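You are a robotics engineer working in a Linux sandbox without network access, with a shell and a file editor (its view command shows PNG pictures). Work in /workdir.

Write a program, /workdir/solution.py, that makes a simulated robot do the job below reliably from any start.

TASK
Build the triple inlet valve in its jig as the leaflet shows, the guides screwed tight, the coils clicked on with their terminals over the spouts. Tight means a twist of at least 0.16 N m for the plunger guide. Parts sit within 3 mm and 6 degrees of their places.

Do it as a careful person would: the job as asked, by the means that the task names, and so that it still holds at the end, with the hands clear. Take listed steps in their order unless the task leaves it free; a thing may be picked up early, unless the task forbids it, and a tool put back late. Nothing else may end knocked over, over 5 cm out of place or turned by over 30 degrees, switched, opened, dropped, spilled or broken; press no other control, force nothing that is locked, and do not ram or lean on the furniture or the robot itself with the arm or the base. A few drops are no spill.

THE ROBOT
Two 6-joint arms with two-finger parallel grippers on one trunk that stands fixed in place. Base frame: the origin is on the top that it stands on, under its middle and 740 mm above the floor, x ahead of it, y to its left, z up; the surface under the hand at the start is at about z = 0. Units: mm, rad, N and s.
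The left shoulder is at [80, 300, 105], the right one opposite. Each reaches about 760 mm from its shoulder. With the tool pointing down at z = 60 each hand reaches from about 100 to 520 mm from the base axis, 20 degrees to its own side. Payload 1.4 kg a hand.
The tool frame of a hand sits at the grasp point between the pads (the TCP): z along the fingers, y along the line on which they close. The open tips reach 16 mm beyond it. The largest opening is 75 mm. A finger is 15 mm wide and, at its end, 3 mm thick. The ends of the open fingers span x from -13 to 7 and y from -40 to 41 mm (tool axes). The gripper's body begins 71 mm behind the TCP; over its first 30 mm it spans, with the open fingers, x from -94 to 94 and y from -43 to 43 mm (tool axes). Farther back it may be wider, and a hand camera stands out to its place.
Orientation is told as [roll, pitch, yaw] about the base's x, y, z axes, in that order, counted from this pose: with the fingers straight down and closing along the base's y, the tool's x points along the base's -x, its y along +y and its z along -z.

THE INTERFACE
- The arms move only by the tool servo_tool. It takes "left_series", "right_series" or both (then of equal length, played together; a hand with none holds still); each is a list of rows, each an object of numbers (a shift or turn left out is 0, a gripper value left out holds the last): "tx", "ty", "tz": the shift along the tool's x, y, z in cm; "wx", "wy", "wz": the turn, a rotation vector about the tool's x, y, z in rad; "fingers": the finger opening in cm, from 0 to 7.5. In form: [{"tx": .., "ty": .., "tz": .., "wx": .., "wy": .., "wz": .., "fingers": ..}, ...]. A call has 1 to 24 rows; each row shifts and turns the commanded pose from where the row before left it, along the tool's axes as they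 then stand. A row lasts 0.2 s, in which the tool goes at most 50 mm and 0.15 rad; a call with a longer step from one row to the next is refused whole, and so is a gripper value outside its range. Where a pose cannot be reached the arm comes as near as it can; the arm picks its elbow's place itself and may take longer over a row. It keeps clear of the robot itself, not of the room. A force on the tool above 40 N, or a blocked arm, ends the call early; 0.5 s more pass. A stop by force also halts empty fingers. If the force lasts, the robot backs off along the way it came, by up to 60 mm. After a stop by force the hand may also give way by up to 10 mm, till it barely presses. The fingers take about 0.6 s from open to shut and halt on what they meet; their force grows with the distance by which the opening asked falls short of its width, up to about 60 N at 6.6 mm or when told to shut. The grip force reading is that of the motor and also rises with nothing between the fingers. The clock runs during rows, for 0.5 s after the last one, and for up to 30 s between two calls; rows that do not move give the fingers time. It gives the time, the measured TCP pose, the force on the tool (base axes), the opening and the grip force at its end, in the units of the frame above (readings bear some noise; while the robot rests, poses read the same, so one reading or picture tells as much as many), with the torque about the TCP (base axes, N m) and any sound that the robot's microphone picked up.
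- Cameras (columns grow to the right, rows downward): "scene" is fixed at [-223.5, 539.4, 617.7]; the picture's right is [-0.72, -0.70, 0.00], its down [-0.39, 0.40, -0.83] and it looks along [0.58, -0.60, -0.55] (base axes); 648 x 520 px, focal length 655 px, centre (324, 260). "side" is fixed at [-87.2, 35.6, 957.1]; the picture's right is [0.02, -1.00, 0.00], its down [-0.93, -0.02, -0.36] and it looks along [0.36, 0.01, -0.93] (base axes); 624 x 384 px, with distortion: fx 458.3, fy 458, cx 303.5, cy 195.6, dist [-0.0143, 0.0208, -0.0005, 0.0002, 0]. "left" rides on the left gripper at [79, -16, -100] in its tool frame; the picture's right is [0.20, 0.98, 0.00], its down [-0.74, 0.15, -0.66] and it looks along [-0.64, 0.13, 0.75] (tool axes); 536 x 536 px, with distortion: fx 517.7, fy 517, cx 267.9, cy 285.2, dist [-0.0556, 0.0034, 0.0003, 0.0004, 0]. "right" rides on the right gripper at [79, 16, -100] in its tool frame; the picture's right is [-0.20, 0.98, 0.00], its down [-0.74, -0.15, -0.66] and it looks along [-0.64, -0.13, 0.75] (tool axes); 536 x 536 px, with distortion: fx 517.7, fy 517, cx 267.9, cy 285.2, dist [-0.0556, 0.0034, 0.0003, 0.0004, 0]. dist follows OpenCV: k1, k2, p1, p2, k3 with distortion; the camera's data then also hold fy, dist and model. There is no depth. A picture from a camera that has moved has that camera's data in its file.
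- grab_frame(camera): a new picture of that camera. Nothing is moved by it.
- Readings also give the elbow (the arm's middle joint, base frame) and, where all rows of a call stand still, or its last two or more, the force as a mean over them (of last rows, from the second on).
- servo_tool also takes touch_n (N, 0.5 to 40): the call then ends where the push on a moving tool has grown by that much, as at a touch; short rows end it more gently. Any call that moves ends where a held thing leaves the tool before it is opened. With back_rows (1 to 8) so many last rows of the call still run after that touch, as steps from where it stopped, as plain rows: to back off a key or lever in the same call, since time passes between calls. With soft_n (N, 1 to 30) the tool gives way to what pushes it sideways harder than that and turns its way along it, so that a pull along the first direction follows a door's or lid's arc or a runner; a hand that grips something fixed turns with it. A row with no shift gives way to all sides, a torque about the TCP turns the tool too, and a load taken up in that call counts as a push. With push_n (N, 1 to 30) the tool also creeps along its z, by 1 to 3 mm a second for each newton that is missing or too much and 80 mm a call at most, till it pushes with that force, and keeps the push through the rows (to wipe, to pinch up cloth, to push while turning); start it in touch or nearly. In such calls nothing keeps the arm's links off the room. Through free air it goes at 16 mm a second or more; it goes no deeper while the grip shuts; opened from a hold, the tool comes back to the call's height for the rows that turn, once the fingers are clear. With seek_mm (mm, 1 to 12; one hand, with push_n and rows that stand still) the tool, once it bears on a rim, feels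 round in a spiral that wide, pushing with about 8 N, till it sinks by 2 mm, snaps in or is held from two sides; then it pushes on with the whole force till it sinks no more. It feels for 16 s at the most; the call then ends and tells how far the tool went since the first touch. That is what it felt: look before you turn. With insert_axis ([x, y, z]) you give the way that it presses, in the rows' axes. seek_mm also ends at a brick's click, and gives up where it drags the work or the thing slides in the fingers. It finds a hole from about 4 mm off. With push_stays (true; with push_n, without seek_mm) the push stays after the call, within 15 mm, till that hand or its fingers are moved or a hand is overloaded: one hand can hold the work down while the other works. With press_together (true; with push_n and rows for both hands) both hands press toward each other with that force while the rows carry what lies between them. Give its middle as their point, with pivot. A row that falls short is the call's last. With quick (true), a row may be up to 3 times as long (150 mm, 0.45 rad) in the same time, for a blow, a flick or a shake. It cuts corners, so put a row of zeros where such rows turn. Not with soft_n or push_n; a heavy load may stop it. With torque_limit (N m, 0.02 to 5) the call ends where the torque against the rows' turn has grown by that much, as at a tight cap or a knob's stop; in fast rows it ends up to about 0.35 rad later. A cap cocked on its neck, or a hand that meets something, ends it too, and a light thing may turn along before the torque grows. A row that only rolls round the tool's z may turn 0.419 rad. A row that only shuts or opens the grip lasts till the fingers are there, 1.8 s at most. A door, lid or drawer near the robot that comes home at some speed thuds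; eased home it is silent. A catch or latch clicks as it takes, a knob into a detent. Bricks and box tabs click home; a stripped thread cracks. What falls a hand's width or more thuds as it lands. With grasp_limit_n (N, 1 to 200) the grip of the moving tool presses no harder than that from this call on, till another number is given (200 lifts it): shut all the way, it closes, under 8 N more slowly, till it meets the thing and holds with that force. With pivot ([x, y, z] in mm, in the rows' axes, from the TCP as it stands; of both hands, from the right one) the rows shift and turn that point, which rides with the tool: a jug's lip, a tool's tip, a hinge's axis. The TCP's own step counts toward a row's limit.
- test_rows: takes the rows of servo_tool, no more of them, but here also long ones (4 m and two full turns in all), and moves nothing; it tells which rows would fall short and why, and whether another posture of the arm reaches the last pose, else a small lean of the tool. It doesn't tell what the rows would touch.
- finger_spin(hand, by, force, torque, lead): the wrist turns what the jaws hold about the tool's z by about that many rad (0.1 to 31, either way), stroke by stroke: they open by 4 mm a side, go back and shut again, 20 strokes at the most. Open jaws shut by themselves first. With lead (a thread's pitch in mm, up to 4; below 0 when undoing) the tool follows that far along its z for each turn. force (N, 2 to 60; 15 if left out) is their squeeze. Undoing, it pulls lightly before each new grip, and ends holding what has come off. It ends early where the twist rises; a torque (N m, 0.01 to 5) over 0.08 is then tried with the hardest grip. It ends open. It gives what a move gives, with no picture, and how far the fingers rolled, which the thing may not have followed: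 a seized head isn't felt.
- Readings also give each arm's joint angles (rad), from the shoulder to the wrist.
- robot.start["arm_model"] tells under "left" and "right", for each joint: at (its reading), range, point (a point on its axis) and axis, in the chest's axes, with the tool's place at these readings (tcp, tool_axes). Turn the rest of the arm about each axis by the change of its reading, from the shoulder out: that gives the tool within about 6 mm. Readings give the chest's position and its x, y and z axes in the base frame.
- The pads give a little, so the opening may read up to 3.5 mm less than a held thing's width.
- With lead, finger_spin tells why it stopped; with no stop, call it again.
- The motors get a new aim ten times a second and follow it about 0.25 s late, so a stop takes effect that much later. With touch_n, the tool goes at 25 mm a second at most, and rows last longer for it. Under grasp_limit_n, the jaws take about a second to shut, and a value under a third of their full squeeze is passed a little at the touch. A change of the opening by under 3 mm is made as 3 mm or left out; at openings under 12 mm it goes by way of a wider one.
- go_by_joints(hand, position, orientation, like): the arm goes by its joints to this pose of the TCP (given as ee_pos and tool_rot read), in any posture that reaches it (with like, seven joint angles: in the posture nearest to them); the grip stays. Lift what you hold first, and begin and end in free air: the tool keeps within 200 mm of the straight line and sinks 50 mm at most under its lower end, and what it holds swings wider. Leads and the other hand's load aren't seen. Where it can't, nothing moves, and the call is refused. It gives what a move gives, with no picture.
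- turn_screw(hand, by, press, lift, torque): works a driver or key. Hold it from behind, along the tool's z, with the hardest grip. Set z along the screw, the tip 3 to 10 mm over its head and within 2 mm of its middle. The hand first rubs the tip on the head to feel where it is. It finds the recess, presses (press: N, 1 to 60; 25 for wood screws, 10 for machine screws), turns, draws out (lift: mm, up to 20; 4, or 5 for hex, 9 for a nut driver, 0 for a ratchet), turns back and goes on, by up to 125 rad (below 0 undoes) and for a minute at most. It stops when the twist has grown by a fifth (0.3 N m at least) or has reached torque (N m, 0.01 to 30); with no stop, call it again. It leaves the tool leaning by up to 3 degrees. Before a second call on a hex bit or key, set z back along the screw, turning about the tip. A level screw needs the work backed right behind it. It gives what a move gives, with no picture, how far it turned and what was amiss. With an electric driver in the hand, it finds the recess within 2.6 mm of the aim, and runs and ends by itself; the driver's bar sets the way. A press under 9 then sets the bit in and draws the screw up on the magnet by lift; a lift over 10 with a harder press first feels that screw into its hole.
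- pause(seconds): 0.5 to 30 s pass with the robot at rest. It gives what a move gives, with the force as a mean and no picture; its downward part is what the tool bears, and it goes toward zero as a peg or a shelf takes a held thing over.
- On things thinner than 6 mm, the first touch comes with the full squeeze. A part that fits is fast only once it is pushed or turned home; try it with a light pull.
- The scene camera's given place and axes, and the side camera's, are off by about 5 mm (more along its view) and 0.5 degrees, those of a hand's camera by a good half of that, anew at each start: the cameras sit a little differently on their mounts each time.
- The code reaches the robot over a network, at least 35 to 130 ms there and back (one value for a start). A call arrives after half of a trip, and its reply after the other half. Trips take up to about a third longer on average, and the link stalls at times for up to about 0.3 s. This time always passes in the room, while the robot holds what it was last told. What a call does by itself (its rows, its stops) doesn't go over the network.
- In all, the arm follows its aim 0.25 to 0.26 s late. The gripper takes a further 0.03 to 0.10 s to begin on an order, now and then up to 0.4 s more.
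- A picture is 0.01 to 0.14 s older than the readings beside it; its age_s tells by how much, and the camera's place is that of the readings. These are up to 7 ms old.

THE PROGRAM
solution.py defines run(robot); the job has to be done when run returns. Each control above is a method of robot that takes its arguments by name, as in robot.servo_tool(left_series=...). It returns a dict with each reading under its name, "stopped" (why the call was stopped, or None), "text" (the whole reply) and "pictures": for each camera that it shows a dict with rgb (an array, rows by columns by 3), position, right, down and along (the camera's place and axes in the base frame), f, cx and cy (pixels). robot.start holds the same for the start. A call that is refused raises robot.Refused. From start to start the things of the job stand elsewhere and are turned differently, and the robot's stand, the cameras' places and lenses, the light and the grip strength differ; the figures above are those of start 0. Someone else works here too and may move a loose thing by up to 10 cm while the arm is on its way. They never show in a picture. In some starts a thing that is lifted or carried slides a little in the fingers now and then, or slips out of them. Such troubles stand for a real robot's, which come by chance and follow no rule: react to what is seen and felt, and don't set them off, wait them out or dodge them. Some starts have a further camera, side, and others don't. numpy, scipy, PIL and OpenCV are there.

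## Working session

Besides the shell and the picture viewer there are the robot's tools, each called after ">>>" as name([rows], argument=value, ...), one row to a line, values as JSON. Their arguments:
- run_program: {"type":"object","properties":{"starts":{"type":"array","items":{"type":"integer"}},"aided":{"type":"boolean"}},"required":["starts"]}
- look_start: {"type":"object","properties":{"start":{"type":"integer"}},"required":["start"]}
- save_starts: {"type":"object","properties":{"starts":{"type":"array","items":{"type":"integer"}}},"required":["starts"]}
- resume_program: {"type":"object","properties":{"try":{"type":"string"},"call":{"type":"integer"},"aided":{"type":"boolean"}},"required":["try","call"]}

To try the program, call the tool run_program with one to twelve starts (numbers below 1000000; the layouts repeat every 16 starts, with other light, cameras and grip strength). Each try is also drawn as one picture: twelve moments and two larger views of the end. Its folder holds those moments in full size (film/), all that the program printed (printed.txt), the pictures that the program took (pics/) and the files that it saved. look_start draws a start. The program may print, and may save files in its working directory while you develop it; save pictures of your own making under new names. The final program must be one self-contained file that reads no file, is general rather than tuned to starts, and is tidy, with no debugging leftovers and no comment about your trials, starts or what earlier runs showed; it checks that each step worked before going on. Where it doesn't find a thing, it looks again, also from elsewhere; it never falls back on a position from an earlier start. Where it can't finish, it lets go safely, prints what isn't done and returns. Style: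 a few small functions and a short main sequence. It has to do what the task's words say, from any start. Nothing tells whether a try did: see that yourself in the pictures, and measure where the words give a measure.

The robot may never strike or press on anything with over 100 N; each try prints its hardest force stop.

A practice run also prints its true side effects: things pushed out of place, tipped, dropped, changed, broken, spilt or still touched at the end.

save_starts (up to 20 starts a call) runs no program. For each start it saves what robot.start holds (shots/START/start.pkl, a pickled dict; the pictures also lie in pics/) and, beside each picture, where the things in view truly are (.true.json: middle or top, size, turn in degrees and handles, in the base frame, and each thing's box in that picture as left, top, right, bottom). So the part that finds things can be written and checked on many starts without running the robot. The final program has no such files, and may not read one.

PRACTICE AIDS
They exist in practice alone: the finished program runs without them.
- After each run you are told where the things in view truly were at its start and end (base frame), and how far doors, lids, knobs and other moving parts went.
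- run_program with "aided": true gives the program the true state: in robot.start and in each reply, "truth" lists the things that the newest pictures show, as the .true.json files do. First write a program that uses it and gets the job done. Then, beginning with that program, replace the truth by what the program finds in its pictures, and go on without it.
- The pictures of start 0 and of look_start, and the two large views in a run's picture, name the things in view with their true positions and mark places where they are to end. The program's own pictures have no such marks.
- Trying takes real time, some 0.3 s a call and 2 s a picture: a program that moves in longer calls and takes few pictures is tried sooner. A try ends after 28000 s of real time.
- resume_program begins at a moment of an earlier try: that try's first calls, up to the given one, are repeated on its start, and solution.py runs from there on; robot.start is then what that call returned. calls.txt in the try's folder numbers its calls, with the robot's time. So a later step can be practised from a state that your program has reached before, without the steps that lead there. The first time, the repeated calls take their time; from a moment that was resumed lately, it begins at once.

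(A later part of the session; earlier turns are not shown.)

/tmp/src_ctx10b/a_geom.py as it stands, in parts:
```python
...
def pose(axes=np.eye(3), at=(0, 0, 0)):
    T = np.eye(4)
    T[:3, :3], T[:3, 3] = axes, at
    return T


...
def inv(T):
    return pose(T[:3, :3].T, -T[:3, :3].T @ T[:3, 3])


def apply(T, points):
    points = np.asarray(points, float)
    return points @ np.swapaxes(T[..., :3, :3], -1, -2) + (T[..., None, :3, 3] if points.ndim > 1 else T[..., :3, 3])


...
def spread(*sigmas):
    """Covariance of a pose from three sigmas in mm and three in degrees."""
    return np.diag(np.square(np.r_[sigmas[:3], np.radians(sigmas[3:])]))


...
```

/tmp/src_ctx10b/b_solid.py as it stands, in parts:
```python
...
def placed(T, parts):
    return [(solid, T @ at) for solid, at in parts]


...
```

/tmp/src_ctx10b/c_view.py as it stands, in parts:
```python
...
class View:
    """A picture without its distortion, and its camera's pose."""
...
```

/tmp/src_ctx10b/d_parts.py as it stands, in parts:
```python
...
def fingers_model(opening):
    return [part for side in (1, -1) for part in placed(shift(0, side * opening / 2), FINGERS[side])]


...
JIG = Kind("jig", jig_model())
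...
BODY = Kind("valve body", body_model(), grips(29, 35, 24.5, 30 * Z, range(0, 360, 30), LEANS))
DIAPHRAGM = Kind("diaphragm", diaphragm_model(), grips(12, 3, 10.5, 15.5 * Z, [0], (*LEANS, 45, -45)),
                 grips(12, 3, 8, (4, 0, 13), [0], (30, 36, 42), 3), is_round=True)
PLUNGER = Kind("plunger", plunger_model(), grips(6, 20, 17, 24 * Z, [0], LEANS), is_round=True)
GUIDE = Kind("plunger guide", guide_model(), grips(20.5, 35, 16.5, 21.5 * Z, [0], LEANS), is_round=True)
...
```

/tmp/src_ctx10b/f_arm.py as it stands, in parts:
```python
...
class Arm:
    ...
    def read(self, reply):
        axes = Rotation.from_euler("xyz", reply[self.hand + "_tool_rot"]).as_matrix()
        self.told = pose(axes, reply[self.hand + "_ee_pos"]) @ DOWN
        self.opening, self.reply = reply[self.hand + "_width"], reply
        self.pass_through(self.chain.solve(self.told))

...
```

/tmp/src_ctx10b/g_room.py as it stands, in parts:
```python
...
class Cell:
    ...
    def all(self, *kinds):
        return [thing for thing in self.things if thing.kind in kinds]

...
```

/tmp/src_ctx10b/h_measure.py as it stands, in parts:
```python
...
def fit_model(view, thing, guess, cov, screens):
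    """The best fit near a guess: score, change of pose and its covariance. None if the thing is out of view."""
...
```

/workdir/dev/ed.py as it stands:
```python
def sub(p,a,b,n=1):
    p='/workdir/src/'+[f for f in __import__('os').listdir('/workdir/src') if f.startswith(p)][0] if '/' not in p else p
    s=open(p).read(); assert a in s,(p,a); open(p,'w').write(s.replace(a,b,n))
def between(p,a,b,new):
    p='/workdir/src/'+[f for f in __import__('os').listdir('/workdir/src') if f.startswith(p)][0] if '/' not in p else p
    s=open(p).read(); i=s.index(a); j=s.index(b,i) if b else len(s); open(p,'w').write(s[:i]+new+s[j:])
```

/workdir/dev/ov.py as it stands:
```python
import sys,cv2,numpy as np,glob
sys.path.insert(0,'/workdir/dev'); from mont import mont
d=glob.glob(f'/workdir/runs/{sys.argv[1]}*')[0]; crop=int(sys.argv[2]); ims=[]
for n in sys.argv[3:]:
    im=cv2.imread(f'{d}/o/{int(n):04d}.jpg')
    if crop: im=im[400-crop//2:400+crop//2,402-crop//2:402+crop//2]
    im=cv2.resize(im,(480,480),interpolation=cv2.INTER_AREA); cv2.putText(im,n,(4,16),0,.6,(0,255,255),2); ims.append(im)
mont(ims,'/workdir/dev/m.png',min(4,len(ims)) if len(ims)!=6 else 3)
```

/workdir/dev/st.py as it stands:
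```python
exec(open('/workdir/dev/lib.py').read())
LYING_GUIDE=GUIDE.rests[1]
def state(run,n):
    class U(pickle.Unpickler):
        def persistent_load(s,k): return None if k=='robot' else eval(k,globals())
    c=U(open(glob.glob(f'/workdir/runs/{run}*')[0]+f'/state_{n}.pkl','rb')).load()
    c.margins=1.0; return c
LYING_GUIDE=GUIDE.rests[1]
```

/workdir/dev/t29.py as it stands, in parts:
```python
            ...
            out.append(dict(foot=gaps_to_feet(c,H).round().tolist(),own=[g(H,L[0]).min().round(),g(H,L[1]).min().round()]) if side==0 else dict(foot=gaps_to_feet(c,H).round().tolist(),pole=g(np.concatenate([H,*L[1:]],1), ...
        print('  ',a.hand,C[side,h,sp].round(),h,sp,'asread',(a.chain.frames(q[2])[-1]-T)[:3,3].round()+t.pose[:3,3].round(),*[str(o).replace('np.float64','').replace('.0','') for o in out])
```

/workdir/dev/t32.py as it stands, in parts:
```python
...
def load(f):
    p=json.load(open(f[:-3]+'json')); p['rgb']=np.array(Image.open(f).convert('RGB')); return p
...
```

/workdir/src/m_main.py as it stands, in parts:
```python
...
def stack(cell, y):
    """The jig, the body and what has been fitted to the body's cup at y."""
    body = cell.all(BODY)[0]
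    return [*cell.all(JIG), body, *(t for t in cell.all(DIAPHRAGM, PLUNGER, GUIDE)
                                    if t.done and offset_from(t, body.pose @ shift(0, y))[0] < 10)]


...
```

```bash
cd /workdir; grep -B22 -A6 "a place on the table" runs/049_start470/log.txt | grep -v "test_rows\|glide\|fingers\|settle" | cut -c1-140 | head -50; awk '/STEP fit_guide \(55/{on=1} on{print; if(++n>14) exit}' runs/049_start466/log.txt | cut -c1-100
```

```text
[  72   151s]      see leaflet out of view
[  72   153s]      see plunger g ok s=0.56  (0.0 -0.0 -0.4 0.0 0.0 0.0)
[  72   153s]    identify plunger guide [ 369. -405.    0.] True 1.7s ['0.56@1:150', '0.55@1:150', '0.22@1:-117', '0.21@0:-0', '0.20@1:-35']
[  72   153s]   search_at
[  75   158s]      see jig out of view
[  75   158s]      see rack out of view
[  75   158s]      see leaflet out of view
[  75   159s]      see diaphragm ok s=0.79  (-1.1 -0.4 2.3 0.1 -0.1 0.0)
[  75   159s]    identify diaphragm [363. 390.   0.] True 0.5s ['0.78@0:-0', '0.61@1:21', '0.61@1:20', '0.56@1:12', '0.46@1:-4', '0.27@1:-15
[  75   159s]   search_at
[  78   165s]      see jig ok s=0.67  (-0.3 -0.3 0.4 0.0 -0.1 -0.0)
[  78   166s]      see rack out of view
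[  78   166s]      see leaflet out of view
[  78   170s]      see valve bod ok s=0.69  (0.1 -0.0 -0.5 0.1 0.4 0.0)
[  78   170s]    identify valve body [192. -57.   0.] True 4.3s ['0.70@0:-100', '0.48@0:80', '0.27@0:-92']
[  78   170s]   search_at
[  81   177s]      see jig out of view
[  81   177s]      see rack out of view
[  81   177s]      see leaflet out of view
[  81   178s]      see diaphragm ok s=0.73  (-0.7 -0.1 1.9 0.1 -0.0 0.0)
[  81   178s]    identify diaphragm [405. 264.   0.] True 0.4s ['0.72@0:0', '0.56@1:9', '0.56@1:10', '0.55@1:11', '0.54@1:12', '0.27@1:-172'
[  81   178s]   search_at
[  81   178s]    !! TROUBLE in search_at : a place on the table cannot be seen
[  81   178s]   search_at
[  84   184s]      see jig out of view
[  84   184s]      see rack ok s=0.79  (-0.2 -0.1 -0.0 -0.0 0.0 -0.1)
[  84   184s]      see leaflet ok s=0.91  (0.1 2.9 0.3 -0.0 -0.0 0.1)
[  84   188s]      see coil ok s=0.73  (-0.1 -0.2 0.9 0.2 -0.1 0.2)
[  84   188s]    identify coil [ 330. -234.    0.] True 3.8s ['0.75@0:-112', '0.55@0:68', '0.39@1:-23', '0.37@3:-22', '0.37@3:-110', '0.37@2
--
[ 117   265s]      see leaflet out of view
[ 117   265s]   search_at
[ 121   273s]      see jig out of view
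[ 121   273s]      see rack out of view
[ 121   273s]      see leaflet ok s=0.92  (0.0 0.3 -0.2 0.1 0.0 0.1)
[ 121   273s]   search_at
[ 123   277s]      see jig ok s=0.68  (-0.1 0.8 -0.4 0.1 0.1 0.1)
[ 123   277s]      see rack out of view
[ 123   277s]      see leaflet out of view
[ 123   277s]   search_at
[ 128   288s]      see jig out of view
[ 128   288s]      see rack out of view
[ 128   288s]      see leaflet out of view
[ 128   288s]   search_at
[ 133   299s]      see jig out of view
[ 133   299s]      see rack ok s=0.81  (-0.5 -0.7 -0.1 -0.0 -0.0 -0.1)
[ 133   299s]      see leaflet out of view
[ 133   299s]   search_at
[ 137   306s]      see jig out of view
[ 137   306s]      see rack out of view
[ 571  1479s] STEP fit_guide (55.0,)
[ 571  1479s] CHECKPOINT fit_guide
[ 571  1479s] find_parts
[ 571  1479s] confirm diaphragm@[259. 105.  44.]
[ 574  1484s]    see jig ok s=0.71  (-0.0 0.2 -0.0 0.1 0.1 0.1)
[ 574  1484s]    see valve bod ok s=0.67  (0.2 -0.6 -0.3 0.1 -0.0 -0.3)
[ 574  1484s]    see plunger NO s=0.28  (-0.9 0.8 2.7 0.0 0.0 -0.0)
[ 574  1484s]    see diaphragm ok s=0.64  (-0.9 -0.8 3.3 0.0 -0.0 -0.0)
[ 574  1484s]     offset [0. 0. 0.] yaw 0.0
[ 574  1484s] stand_up plunger guide@[188.  94.  20.]
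[ 574  1485s]  fetch plunger guide@[188.  94.  20.]
[ 574  1485s]   pick left plunger guide@[188.  94.  20.]
[ 574  1485s]    reach_for left plunger guide@[188.  94.  20.]
[ 575  1487s]       fingers 52.0 -> 51.8 0.0 crept [-0.29  0.22  0.48]
[ 578  1493s]       see jig ok s=0.63  (-1.1 -0.4 -0.6 -0.0 0.2 -0.0)
```

```bash
cd /workdir; python3 - <<'E'
exec(open('/workdir/dev/ed.py').read())
sub('m','''    """The jig, the body and what has been fitted to the body's cup at y."""
    body = cell.all(BODY)[0]
    return [*cell.all(JIG), body, *(t for t in cell.all(DIAPHRAGM, PLUNGER, GUIDE)
''','''    """The jig, the body and what has been fitted to the body's cup at y, from the bottom up."""
    body = cell.all(BODY)[0]
    return [*cell.all(JIG), body, *(t for kind in (DIAPHRAGM, PLUNGER, GUIDE) for t in cell.all(kind)
''')
E
cat > dev/t41.py <<'E'
import glob,re,sys
for d in sorted(glob.glob(f'/workdir/runs/{sys.argv[1]}_*')):
    on=0;out=[]
    for l in open(d+'/log.txt'):
        if 'STEP fit_guide' in l: on=1
        if re.search(r'\] +(fetch|stand_up)',l): on=0
        m=re.search(r'\[ *(\d+).*see plunger (ok|NO) s=([\d.]+)',l)
        if on and m: out.append(f'{m[1]}:{m[3]}')
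    print(d[-3:],*out)
E
python3 dev/t41.py 049; python3 dev/ov.py 049_start466 400 574; cp dev/m.png /tmp/a.png; n=$(python3 dev/t41.py 049 | awk '$1==463{split($4,a,":"); print a[1]}'); python3 dev/ov.py 049_start463 400 $n; python3 -c "
import cv2,numpy as np
cv2.imwrite('/workdir/dev/m.png',np.hstack([cv2.imread('/tmp/a.png'),cv2.imread('/workdir/dev/m.png')]))"
```

```text
460 307:0.69 446:0.69 576:0.66
461 378:0.58 497:0.55 645:0.66
462 304:0.67 443:0.70 577:0.68
463 322:0.63 466:0.52 601:0.49
464 366:0.65 513:0.52 662:0.53
465 343:0.77 475:0.60 602:0.63
466 320:0.75 439:0.73 574:0.28
467 376:0.74 517:0.76 637:0.71
468 312:0.70 466:0.64 582:0.54
469 335:0.67 473:0.60 602:0.58
470 412:0.67 527:0.75 666:0.69
472 1085:0.60 1240:0.54 1386:0.55
```

View /workdir/dev/m.png

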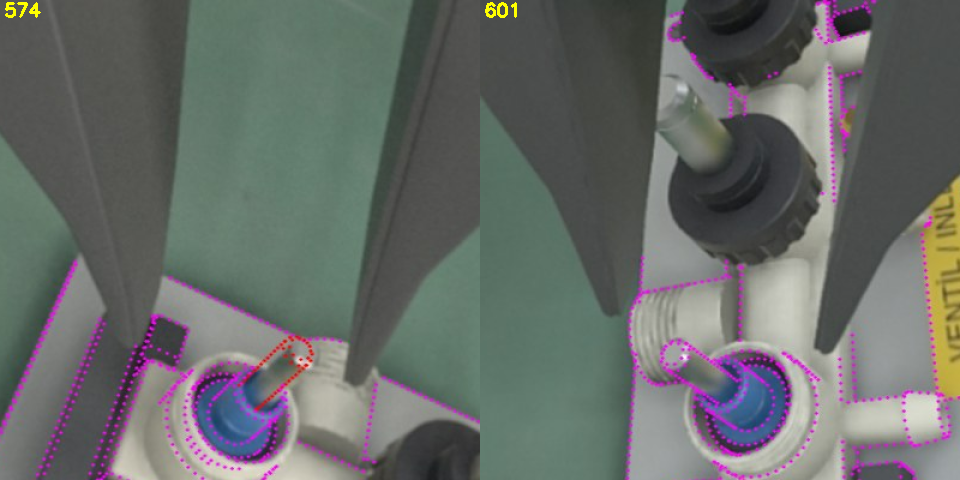

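```bash
cd /workdir; cat src/c_view.py | sed -n 1,110p; cat > dev/t42.py <<'E'
exec(open('/workdir/dev/st.py').read())
import re,types
res={'fit_plunger':[],'fit_guide':[]}
for d in sorted(glob.glob('/workdir/runs/049_*')):
    st=None
    for l in open(d+'/log.txt'):
        m=re.search(r'STEP (\w+)',l)
        if m: st=m[1]
        if re.search(r'\] +(fetch|stand_up|rack_up)',l): st=None
        m=re.search(r'\[ *(\d+).*see diaphragm ok',l)
        if m and st in res:
            D=pickle.load(open(f'{d}/o/{int(m[1]):04d}.pkl','rb')); pic=dict(D['pic']); pic['rgb']=cv2.imdecode(pic['rgb'],1)
            v=View(pic); F={n:f for n,_,_,f,_,_ in D['fits']}
            T=pose(F['valve body'][:3,:3],apply(F['diaphragm'],10*Z))
            scr=placed(inv(D['mount']),fingers_model(D['opening']-1)+fingers_model(D['opening']+3))+placed(F['diaphragm'],DIAPHRAGM.parts)+placed(F['valve body'],BODY.parts)
            th=types.SimpleNamespace(parts=PLUNGER.parts,holder=None)
            depth=np.r_[inv(T)[:3,3]*0.3/PLUNGER.size,0,0,0]
            r=fit_model(v,th,T,spread(0.6,0.6,0.4,0.3,0.3,0.5)+np.outer(depth,depth),scr)
            res[st].append(round(r[0],2) if r else None)
for k,v in res.items(): print(k,sorted(v,key=lambda x:x or -1))
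E
python3 dev/t42.py | sed 's/np.float64//g' | tail -2
```

```text
# ---------------------------------------------------------------- pictures and model fitting

class View:
    """A picture without its distortion, and its camera's pose."""

    def __init__(self, picture):
        self.K = np.array([[picture["f"], 0, picture["cx"]],
                           [0, picture.get("fy", picture["f"]), picture["cy"]], [0, 0, 1.0]])
        self.rgb = cv2.undistort(np.float32(picture["rgb"]), self.K, np.array(picture.get("dist", np.zeros(5))))
        axes = np.c_[picture["right"], picture["down"], picture["along"]]
        self.pose = pose(Rotation.from_matrix(axes).as_matrix(), picture["position"])
        smooth = cv2.GaussianBlur(self.rgb, (0, 0), 0.7)
        light = cv2.GaussianBlur(self.rgb.mean(2), (0, 0), 2.5)[..., None] + 40
        self.slopes = [cv2.Sobel(smooth, cv2.CV_32F, *d, scale=1 / 8) / light for d in ((1, 0), (0, 1))]
        self.screened = np.zeros(self.rgb.shape[:2], np.uint8)

    def maps(self):
        """For twelve directions, how near each pixel is to an edge across them; with a wide empty border."""
        (gx, gy), maps = self.slopes, []
        for a in np.arange(12) * np.pi / 12:
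            g = np.sum((gx * np.cos(a) + gy * np.sin(a)) ** 2 - 3 * (gy * np.cos(a) - gx * np.sin(a)) ** 2, 2).clip(0)
            g = cv2.dilate(np.float32(g / (g + 0.04 ** 2) * (self.screened == 0)), np.ones((3, 3)))
            maps.append(np.pad(np.uint8(255 * cv2.GaussianBlur(g, (0, 0), 1.3)), 300))
        return maps

    def project(self, points):
        """Pixels of points in the camera's frame."""
        return (points / points[..., 2:].clip(1))[..., :2] * np.diag(self.K)[:2] + self.K[:2, 2]

    def shows(self, pixels, margin=4):
        size = np.array(self.rgb.shape[1::-1])
        column, row = np.int32(pixels.clip(0, size - 1)).T
        return ((pixels > margin) & (pixels < size - margin)).all(-1) & (self.screened[row, column] == 0).T

    def contrast(self, pixels, normals):
        """How much of an edge lies at the pixels, across the normals."""
        gx, gy = (cv2.remap(g, np.float32(pixels), None, cv2.INTER_LINEAR) for g in self.slopes)
        nx, ny = normals[:, 0, None, None], normals[:, 1, None, None]
        return np.sqrt(np.sum((gx * nx + gy * ny) ** 2 - (gy * nx - gx * ny) ** 2, 2).clip(0))

    def edge_peaks(self, pixels, normals, reach):
        """Offsets and strengths (0 to 1) of the edges met along each normal."""
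        offsets = np.arange(-reach - 1, reach + 2.0)
        g = self.contrast(pixels[:, None] + offsets[:, None] * normals[:, None], normals)
        before, here, after = g[:, :-2], g[:, 1:-1], g[:, 2:]
        peak = (here > before) & (here >= after)
        fine = np.where(peak, (before - after) / (2 * (before + after - 2 * here) - 1e-9), 0)
        return offsets[1:-1] + fine, peak * here ** 2 / (here ** 2 + 0.04 ** 2)

    def outline(self, parts, T, screens=(), gap=5.0):
        """Edge points of a model at T (camera frame): points, pixels, normals, d(offset)/d(step)."""
        eye = inv(T)[:3, 3]
        points, ways, shown = visible_edges(parts, eye, gap * np.linalg.norm(eye) / self.K[0, 0],
                                            placed(inv(T), screens))
        shown = shown[self.shows(self.project(apply(T, points[shown])))]
        return (points[shown], *self.linearise(points[shown], ways[shown], T))

    def linearise(self, points, ways, T):
        P = apply(T, points)
        pixels = self.project(P)
        way = unit(self.project(P + 0.01 * ways @ T[:3, :3].T) - pixels)
        normals = way[:, ::-1] * (1, -1)
        pull = np.c_[normals, -np.sum(normals * P[:, :2], 1) / P[:, 2]] * self.K[0, 0] / P[:, 2:] @ T[:3, :3]
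        return pixels, normals, np.c_[pull, np.cross(points, pull)]


def match(offsets, strengths, expected, width):
    """For each edge point the offset that it is drawn to, and how strongly."""
    w = strengths * np.exp(-0.5 * ((offsets - expected[:, None]) / width) ** 2)
    total = w.sum(1)
    return np.sum(w * offsets, 1) / (total + 1e-9), total / (total + 0.3)


def refine(view, parts, start, prior, cov, screens=(), widths=(4, 2, 1, 1)):
    """Fits a model's pose (camera frame) to the edges. Returns pose, covariance and score."""
    T, known = start, np.linalg.inv(cov)
    info, score = known, 0.0
    for width in widths:
        _, pixels, normals, J = view.outline(parts, T, screens)
        if len(pixels) < 12:
            return T, cov, 0.0
        offsets, strengths = view.edge_peaks(pixels, normals, int(3 * width + 2))
        off, delta = as_step(inv(prior) @ T), np.zeros(6)
        for _ in range(8):
            target, weight = match(offsets, strengths, J @ delta, width)
            A = J.T * weight / (2.0 * width) ** 2
            info = A @ J + known
            delta = np.linalg.solve(info, A @ target - known @ off)
        T = T @ step(delta)
        score = np.mean((strengths * np.exp(-0.5 * (offsets - (J @ delta)[:, None]) ** 2)).max(1))
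    return T, np.linalg.inv(info), score


def slide(view, parts, T, reach, screens=()):
    """Slides a model's outline over the picture by up to `reach` pixels. Returns score and pose."""
    _, pixels, normals, _ = view.outline(parts, T, screens, gap=8.0)
    if len(pixels) < 12:
        return 0.0, T
    bins = np.round(np.arctan2(normals[:, 1], normals[:, 0]) * 12 / np.pi).astype(int) % 12
    reach = int(min(reach, 280))
    votes = np.zeros((reach + 1, reach + 1), np.int32)
    for b, (u, v) in zip(bins, np.int32(pixels + 300.5)):
        votes += view.maps[b][v - reach:v + reach + 1:2, u - reach:u + reach + 1:2]
    dv, du = 2 * np.array(np.unravel_index(votes.argmax(), votes.shape)) - reach
    centre = pixels.mean(0)
    rays = unit(np.c_[[centre, centre + (du, dv)], [1, 1]] @ np.linalg.inv(view.K).T)
    return votes.max() / len(pixels), turn(np.cross(*rays)) @ T

fit_plunger [(0.09), (0.11), (0.11), (0.11), (0.12), (0.12), (0.13), (0.15), (0.15), (0.15), (0.16), (0.16), (0.17), (0.18), (0.19), (0.2), (0.2), (0.21), (0.22), (0.22), (0.22), (0.22), (0.22), (0.22), (0.23), (0.24), (0.24), (0.24), (0.24), (0.25), (0.26), (0.27), (0.29), (0.29), (0.31), (0.35)]
fit_guide [(0.46), (0.53), (0.54), (0.55), (0.55), (0.55), (0.56), (0.59), (0.6), (0.63), (0.63), (0.64), (0.65), (0.65), (0.66), (0.66), (0.66), (0.66), (0.67), (0.68), (0.68), (0.68), (0.69), (0.7), (0.7), (0.71), (0.71), (0.71), (0.72), (0.72), (0.73), (0.73), (0.73), (0.74), (0.76), (0.8)]
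```

```bash
cd /workdir && ls && ls src && wc -l src/*.py && cat build.py
```

```text
build.py
dev
pics
runs
shots
solution.py
src
start0
a_geom.py
b_solid.py
c_view.py
d_parts.py
e_chain.py
f_arm.py
g_room.py
h_measure.py
i_survey.py
j_search.py
k_handle.py
l_task.py
m_main.py
  115 src/a_geom.py
  102 src/b_solid.py
  110 src/c_view.py
  144 src/d_parts.py
   57 src/e_chain.py
  212 src/f_arm.py
  251 src/g_room.py
  150 src/h_measure.py
  109 src/i_survey.py
  193 src/j_search.py
  150 src/k_handle.py
  145 src/l_task.py
  192 src/m_main.py
 1930 total
import sys,glob,base64,zlib
mods=sorted(glob.glob('/workdir/src/[a-z]_*.py'))
s='\n\n\n'.join(open(f).read().strip('\n') for f in mods)+'\n'
res='RESUME=None\n'
if sys.argv[1:]:
    a="    if score < (least or LEAST_SCORE"; assert s.count(a)==1
    s=s.replace(a,"    thing.fit = guess @ step(change), score, change, slack.max() > 2 * thing.stirs[0][0].max(), 0, screens\n"+a)
    a="    thing.put(at, spread(4, 4, 0.2, 0.2, 0.2, 3))"; assert s.count(a)==1
    s=s.replace(a,"    thing.fits = fits\n"+a)
for t in sys.argv[1:]:
    if '@' in t:
        r,n=t.split('@'); d=glob.glob(f'/workdir/runs/{r}*')[0]
        res=f"RESUME=({base64.b64encode(zlib.compress(open(f'{d}/state_{n}.pkl','rb').read()))!r},{n})\n"
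    else: s+='\n\n'+open(f'/workdir/dev/{t}.py').read()
if sys.argv[1:]: s+='\n'+res
open('/workdir/solution.py','w').write(s.rstrip('\n')+'\n')
compile(s,'solution.py','exec'); print(len(s.split('\n')),'lines')
```

```bash
cd /workdir && cat src/l_task.py src/m_main.py
```

```text
# ---------------------------------------------------------------- the steps of the job

SEATED = spread(0.8, 0.8, 0.15, 0.2, 0.2, 0.5)


def offset_from(thing, seat):
    """How far a thing is beside its seat, and above it."""
    x, y, z = apply(inv(seat), thing.world[:3, 3])
    return np.hypot(x, y), z


def insert(cell, arm, seat, entry, supports, aim=0.4):
    """Lines the held thing up over its seat and lowers it from the height `entry`, where it meets the rim.

    `seat` is a function, for the seat moves with every new picture of its supports."""
    thing = arm.load

    def above(height):
        return shift(z=height) @ seat() @ inv(thing.pose)

    travel(cell, arm, arm.solve(above(entry + 14)), entry + 14)
    for _ in range(4):
        if check_hold(cell, arm, *supports) & {BODY, DIAPHRAGM}:
            raise Trouble("a part under the " + thing.kind.name + " is gone")
        arm.glide(above(entry + 4))
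        for _ in range(4):
            check_hold(cell, arm, *supports)
            beside, height = offset_from(thing, seat())
            if beside < 1.25 * aim and abs(height - entry - 2.5) < 1.5:
                break
            arm.settle(above(entry + 2.5), aim, point=thing.pose[:3, 3])
        for height in (*np.arange(entry - 3, 0, -8), 0, -2.5, -5):
            arm.glide(above(height), 4, free=False)
            if not 1 < offset_from(thing, seat())[1] < height + 6.5:
                break
        check_hold(cell, arm, *supports)
        beside, height = offset_from(thing, seat())
        if beside < 3.5 and height < 3:
            return
        arm.glide(shift(z=entry + 8 - height) @ arm.tool, 6)
    raise Trouble("the " + thing.kind.name + " does not go into its place")


def into_rack(cell, arm, hole):
    rack = cell.all(RACK)[0]
    offset = inv(rack.pose) @ hole
    insert(cell, arm, lambda: rack.pose @ offset, 11, [rack], 0.6)
    let_go(arm, rack.pose @ offset, IN_RACK, rise_for(PLUNGER))


def rack_up(cell, plunger):
    """Takes a lying plunger with a leaning hand and stands it in a free hole of the rack."""
    others = [t for t in cell.all(PLUNGER, LYING_PLUNGER) if t is not plunger]
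    free = [hole for hole in rack_holes(cell) if all(t.distance(apply(hole, 14 * Z))[0] > 6 for t in others)]
    if not free:
        raise Trouble("the rack has no free hole")
    holes = around(free, 24)
    places = np.array(holes) @ inv(LYING_PLUNGER.lie)
    arm, place, _ = fetch(cell, plunger, places, seat_costs(cell, plunger, places, 30))
    plunger.kind, plunger.source = PLUNGER, holes[place]
    put_in_hand(plunger, plunger.pose @ LYING_PLUNGER.lie)
    into_rack(cell, arm, holes[place])


def stand_up(cell, thing, there):
    """Takes a lying part with a leaning hand and sets it down so that it drops upright."""
    upright, lie, spots = thing.kind.upright, thing.kind.lie, free_spots(cell, thing, 12)
    onward = (grip_costs(cell, thing, spots, kind=upright).min(-1) + there.min(-1)).min((1, 2)).clip(max=60)
    stands, tilts = around(spots, 8), np.radians([14, 24])
    tipped = [shift(z=1 - apply(T, upright.corners)[:, 2].min()) @ T for T in map(turn, np.outer(tilts, lie[1, :3]))]
    places = [stand @ T @ inv(lie) for stand in stands for T in tipped]
    extra = np.add.outer(np.repeat(onward, 8), 8 * tilts).reshape(-1, 1, 1, 1)
    arm, place, _ = fetch(cell, thing, places, seat_costs(cell, thing, places, 55) + extra)
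    set_down(cell, arm, places[place], upright, stands[place // len(tilts)])


THREAD_START, THREAD_END, THREAD_PITCH = 32.2, 26.0, 2.0
COLLAR = GUIDE.grips[0]
UPRIGHT = COLLAR.holds[0]
TIGHT = 0.4  # N m as read: the 0.16 that is asked for, the wrist's friction and a reserve


def stroke_spins(cell, arm, guide):
    """The longest clockwise run of spins through which the upright hand can turn a guide."""
    tools = guide.pose @ GUIDE.spins @ UPRIGHT
    order = np.argsort(arm.solve(tools)[:, 5])
    able = pose_costs(cell, arm, tools[order], COLLAR.width + 9, without=[guide], margin=1.5) < 9
    runs = [list(run) for ok, run in itertools.groupby(order, dict(zip(order, able)).get) if ok]
    return max(runs, key=len, default=[])


def swing(arm, guide, angles, lead=0.0, **options):
    """Turns the upright hand about a guide's axis; with a lead it follows the thread and bears on it."""
    sink = np.array([shift(z=lead * ((angle - angles[0]) / (2 * np.pi) - 0.6)) for angle in angles])
    return arm.follow(arm.solve(guide.pose @ sink @ turns(Z, angles) @ UPRIGHT), free=not lead, **options)


def spin_of(arm, guide, angles):
    """The angle by which the hand stands turned about a guide, within a run of angles."""
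    middle = np.mean(angles)
    return middle + yaw_of(turn(Z * -middle) @ inv(guide.pose) @ arm.tool @ inv(UPRIGHT))


def swing_back(arm, guide, angles, which):
    """Turns the opened hand about a guide, to one of the angles."""
    arm.set_fingers(COLLAR.width + 9)
    swing(arm, guide, np.linspace(spin_of(arm, guide, angles), angles[which], 16), pace=42)


def tighten(arm, guide, angles):
    """Turns on in small steps with the hardest grip; tells whether the twist was reached."""
    for angle in np.arange(spin_of(arm, guide, angles), angles[-1], -2.5 * DEG)[1:24]:
        swing(arm, guide, np.array([angle]), THREAD_PITCH, grasp_limit_n=200)
        if arm.reply[arm.hand + "_torque"][2] > TIGHT:
            return True
    return False


def screw_on(cell, guide, body):
    """Runs a guide down its thread, stroke by stroke, and tightens it."""
    runs = [stroke_spins(cell, arm, guide) for arm in cell.arms]
    side = int(len(runs[1]) > len(runs[0]))
    arm, spins = cell.arms[side], runs[side]
    costs = grip_costs(cell, guide, [guide.pose])[0, side][:, spins]
    if len(spins) < 4 or np.isinf(costs.min()):
        raise Unreachable("no room to turn the plunger guide")
    hold, start = best(costs + 0.05 * np.arange(len(spins)))
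    angles = np.unwrap(np.array(spins) * 15 * DEG)
    reach_for(cell, arm, guide, COLLAR, turn(Z * angles[start]) @ COLLAR.holds[hold])
    for _ in range(10 + 120 // len(spins)):
        swing_back(arm, guide, angles, 0)
        close_on(cell, arm, guide, turn(Z * angles[0]) @ UPRIGHT, 1.1)
        height = offset_from(guide, body.pose)[1]
        near_end = height + THREAD_PITCH * (angles[-1] - angles[0]) / (2 * np.pi) < THREAD_END + 1
        whole = swing(arm, guide, angles, THREAD_PITCH, pace=20 if near_end else 42, torque_limit=0.15)
        sunk = min(THREAD_PITCH * (angles[0] - spin_of(arm, guide, angles)) / (2 * np.pi), height - THREAD_END)
        guide.put(guide.pose @ shift(z=-sunk), spread(0.7, 0.7, 0.4, 0.2, 0.2, 0.5))
        if not whole and is_gripping(arm) and height - sunk < THREAD_END + 1.5 and tighten(arm, guide, angles):
            hold, end = best(costs + abs(angles - spin_of(arm, guide, angles)))
            swing_back(arm, guide, angles, end)
            arm.glide(shift(z=rise_for(GUIDE)) @ guide.pose @ turn(Z * angles[end]) @ COLLAR.holds[hold], 9)
            return arm
    raise Trouble("the plunger guide does not become tight")


STIFFNESS = np.array([80, 80, 80, 20, 10, 10.0])  # N m / rad


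def click(arm, coil):
    """Presses the held coil straight down, harder step by step, till it is heard to snap on."""
    for force in range(4, 37, 4):
        if not arm.snapped:
            points, axes = arm.chain.joints(arm.q)
            torques = np.cross(axes, coil.world[:3, 3] - points) @ Z * -force / 1000
            arm.send([arm.q + arm.led(0) + torques / STIFFNESS] * 3)
    if not arm.snapped:
        raise Trouble("the coil does not click on")


def easiest(cell, kind):
    """The loose part of a kind that is easiest to grip."""
    loose = [thing for thing in cell.things if thing.kind.upright is kind and not thing.done]
    return min(loose, key=lambda t: grip_costs(cell, t, [t.pose]).min() + cell.dice.uniform(0, 2))


def confirm(cell, thing, seat, supports, arm=None):
    """Checks that a thing sits in its seat, from where the arm is or from elsewhere.

    From straight above, an empty diaphragm looks much like one with its plunger."""
    if not arm or thing.kind is PLUNGER and slant(arm.tool @ arm.mount, thing.middle) < 0.3:
        arm = go_and_see(cell, thing.middle, (170, 210), 0.4)
    for tries_left in (2, 1, 0):
        if look(cell, arm, *supports, thing, least=0.43)[-1]:
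            twist = 0 if thing.kind.is_round else yaw_of(inv(seat()) @ thing.pose)
            if offset_from(thing, seat())[0] < 2 and abs(twist) < 4 * DEG:
                thing.done = True
                return thing
        elif not tries_left:
            cell.lose(thing)
        if tries_left:
            arm = go_and_see(cell, thing.middle, (170, 210), 0.4)
    raise Trouble("the " + thing.kind.name + " does not sit in its place")


def fit(cell, kind, seat, entry, supports):
    """Makes sure that the uppermost support is still there, puts a part on it and checks that; returns the part."""
    *lower, top = supports
    if top.kind in (BODY, DIAPHRAGM, PLUNGER):
        confirm(cell, top, lambda: top.pose, lower)
    thing = easiest(cell, kind)
    there = seat_costs(cell, thing, [seat()], entry + 14, supports, kind)
    if thing.kind is LYING_PLUNGER:
        rack_up(cell, thing)
    elif thing.kind is not kind:
        stand_up(cell, thing, there)
    arm, _, spin = fetch(cell, thing, [seat()], there)
    arm.snapped = False
    insert(cell, arm, lambda: seat() @ spin, entry, supports)
    if kind is COIL:
        click(arm, thing)
    let_go(arm, seat() @ spin, SEATED, rise_for(kind))
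    return confirm(cell, thing, seat, supports, arm)


def stack(cell, y):
    """The jig, the body and what has been fitted to the body's cup at y, from the bottom up."""
    body = cell.all(BODY)[0]
    return [*cell.all(JIG), body, *(t for kind in (DIAPHRAGM, PLUNGER, GUIDE) for t in cell.all(kind)
                                    if t.done and offset_from(t, body.pose @ shift(0, y))[0] < 10)]


def fit_body(cell):
    jig = cell.all(JIG)[0]
    return fit(cell, BODY, lambda: jig.pose @ shift(z=8), 12, [jig])


def fit_diaphragm(cell, y):
    below = stack(cell, y)
    return fit(cell, DIAPHRAGM, lambda: below[1].pose @ shift(0, y, 26), 8, below)


def fit_plunger(cell, y):
    below = stack(cell, y)
    return fit(cell, PLUNGER, lambda: pose(below[1].pose[:3, :3], apply(below[2].pose, 10 * Z)), 9.2, below)


def fit_guide(cell, y):
    below = stack(cell, y)
    guide = fit(cell, GUIDE, lambda: below[1].pose @ shift(0, y, THREAD_START), 35, below)
    guide.covers = below[2:]
    cell.things = [thing for thing in cell.things if thing not in guide.covers]
    return guide


def screw_guide(cell, y):
    jig, body, guide = stack(cell, y)
    arm = screw_on(cell, guide, body)
    guide.put(body.pose @ shift(0, y, THREAD_END) @ turn(Z * yaw_of(inv(body.pose) @ guide.pose)), SEATED)
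    return confirm(cell, guide, lambda: body.pose @ shift(0, y, THREAD_END), [jig, body], arm)


def fit_coil(cell, y):
    below = stack(cell, y)
    return fit(cell, COIL, lambda: pose(below[1].pose[:3, :3], apply(below[2].pose, 24.6 * Z)), 26, below)


CUPS = {"right": -PITCH, "middle": 0.0, "left": PITCH}
STEPS = [("put the valve body in the jig", fit_body, ())] + [
    (words.format(cup), action, (y,))
    for stage in ([("put in the {} diaphragm", fit_diaphragm)], [("put in the {} plunger", fit_plunger)],
                  [("set on the {} guide", fit_guide), ("screw the {} guide tight", screw_guide)],
                  [("click on the {} coil", fit_coil)])
    for cup, y in CUPS.items() for words, action in stage]


def put_away(cell, arm, go_back):
    """Puts the held thing back where it came from, if it is to, or on a free spot."""
    thing = arm.load
    to_rack = go_back and thing.kind is PLUNGER
    spots = list(thing.source @ thing.kind.spins) if go_back else []
    spots += [] if to_rack else around(free_spots(cell, thing, 8), 12)
    rise(arm, 40)
    costs = pose_costs(cell, arm, spots @ inv(thing.pose), arm.grip.width + 9, 50, [thing], -3)
    spot = spots[np.argmin(costs)]
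    if to_rack:
        into_rack(cell, arm, spot)
    else:
        set_down(cell, arm, spot)


def free_hands(cell):
    """Puts down what the hands hold, or notes it as lost, and lifts them clear."""
    for arm in cell.arms:
        for go_back in (True, True, False, False):
            if arm.load and is_gripping(arm):
                with contextlib.suppress(Trouble):
                    put_away(cell, arm, go_back)
        if arm.load:
            cell.lose(arm.load)
            arm.load = None
        if arm.tool[2, 3] < 115:
            if arm.grip and arm.opening < arm.grip.width + 5:
                release(arm)
            rise(arm, 50)
        if arm.opening < 70 and clearance(cell, arm, arm.q[None], 75).min() > 10:
            arm.set_fingers(75)


def rise(arm, height):
    """Lifts the hand straight up, as far as the arm allows."""
    path = arm.solve(np.array([shift(z=z) @ arm.tool for z in np.arange(5, height + 1, 5)]))
    path = list(itertools.takewhile(lambda q: arm.chain.leeway(q) > 0, path))
    if path:
        arm.follow(path, 8)


def undone(cell):
    """The steps that have not been done, or whose parts have left their places since."""
    return [task for task in STEPS if task not in cell.results or not cell.results[task].done]


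def persist(cell, goal):
    """Does a step, and before it any that has come undone.

    After a mishap it frees the hands, finds the parts again and starts the step otherwise."""
    cell.margins, patience = 1.0, 8.0
    for arm in cell.arms:
        arm.shunned = []
    while goal in undone(cell):
        task = _, action, arguments = undone(cell)[0]
        try:
            find_parts(cell)
            cell.results[task] = action(cell, *arguments)
            continue
        except Unreachable as trouble:
            cell.margins, patience, reason = 0.5 * cell.margins, patience - 1 / 16, trouble
        except Trouble as trouble:
            patience, reason = 0 if isinstance(trouble, Missing) else patience - 1, trouble
            for arm in cell.arms:
                if norm(arm.q - parked(arm)) > 0.2:
                    arm.shunned.append((arm.q, 0.33, 35))
        free_hands(cell)
        if patience <= 0:
            raise reason


def run(robot):
    cell = Cell(robot)
    try:
        survey(cell)
        for task in STEPS:
            persist(cell, task)
    except (Trouble, robot.Refused) as trouble:
        print(f"Stopped, as {trouble}. Not done:", "; ".join(words for words, *_ in undone(cell)))
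    for arm in cell.arms:
        with contextlib.suppress(Trouble):
            travel(cell, arm, parked(arm))
```

```bash
cd /workdir && cp -r src /tmp/src_ctx11a && python3 build.py x_log x_full && cat dev/sum.sh
```

```text
2089 lines
#!/bin/bash
for d in /workdir/runs/$1*; do echo "== $(basename $d) $(grep -c STEP $d/log.txt) steps, $(tail -1 $d/log.txt | cut -c1-14) $(head -c 200 $d/printed.txt)"; awk '/STEP/{s=$0; sub(/.*STEP /,"",s)} /TROUBLE/{m=$0; sub(/.* : /,"",m); if(m!=last||$2!=ln) print substr($0,1,13),s,"::",m; last=m; ln=$2} />>/&&!/torque grew/&&!/heard: snap *$/&&!/None stops so far[^|]*$/{m=$0; sub(/.*>> /,"",m); print substr($0,1,13),s,">>",substr(m,1,170)}' $d/log.txt | head -${2:-14}; grep -A40 Traceback $d/log.txt | tail -5; done
```

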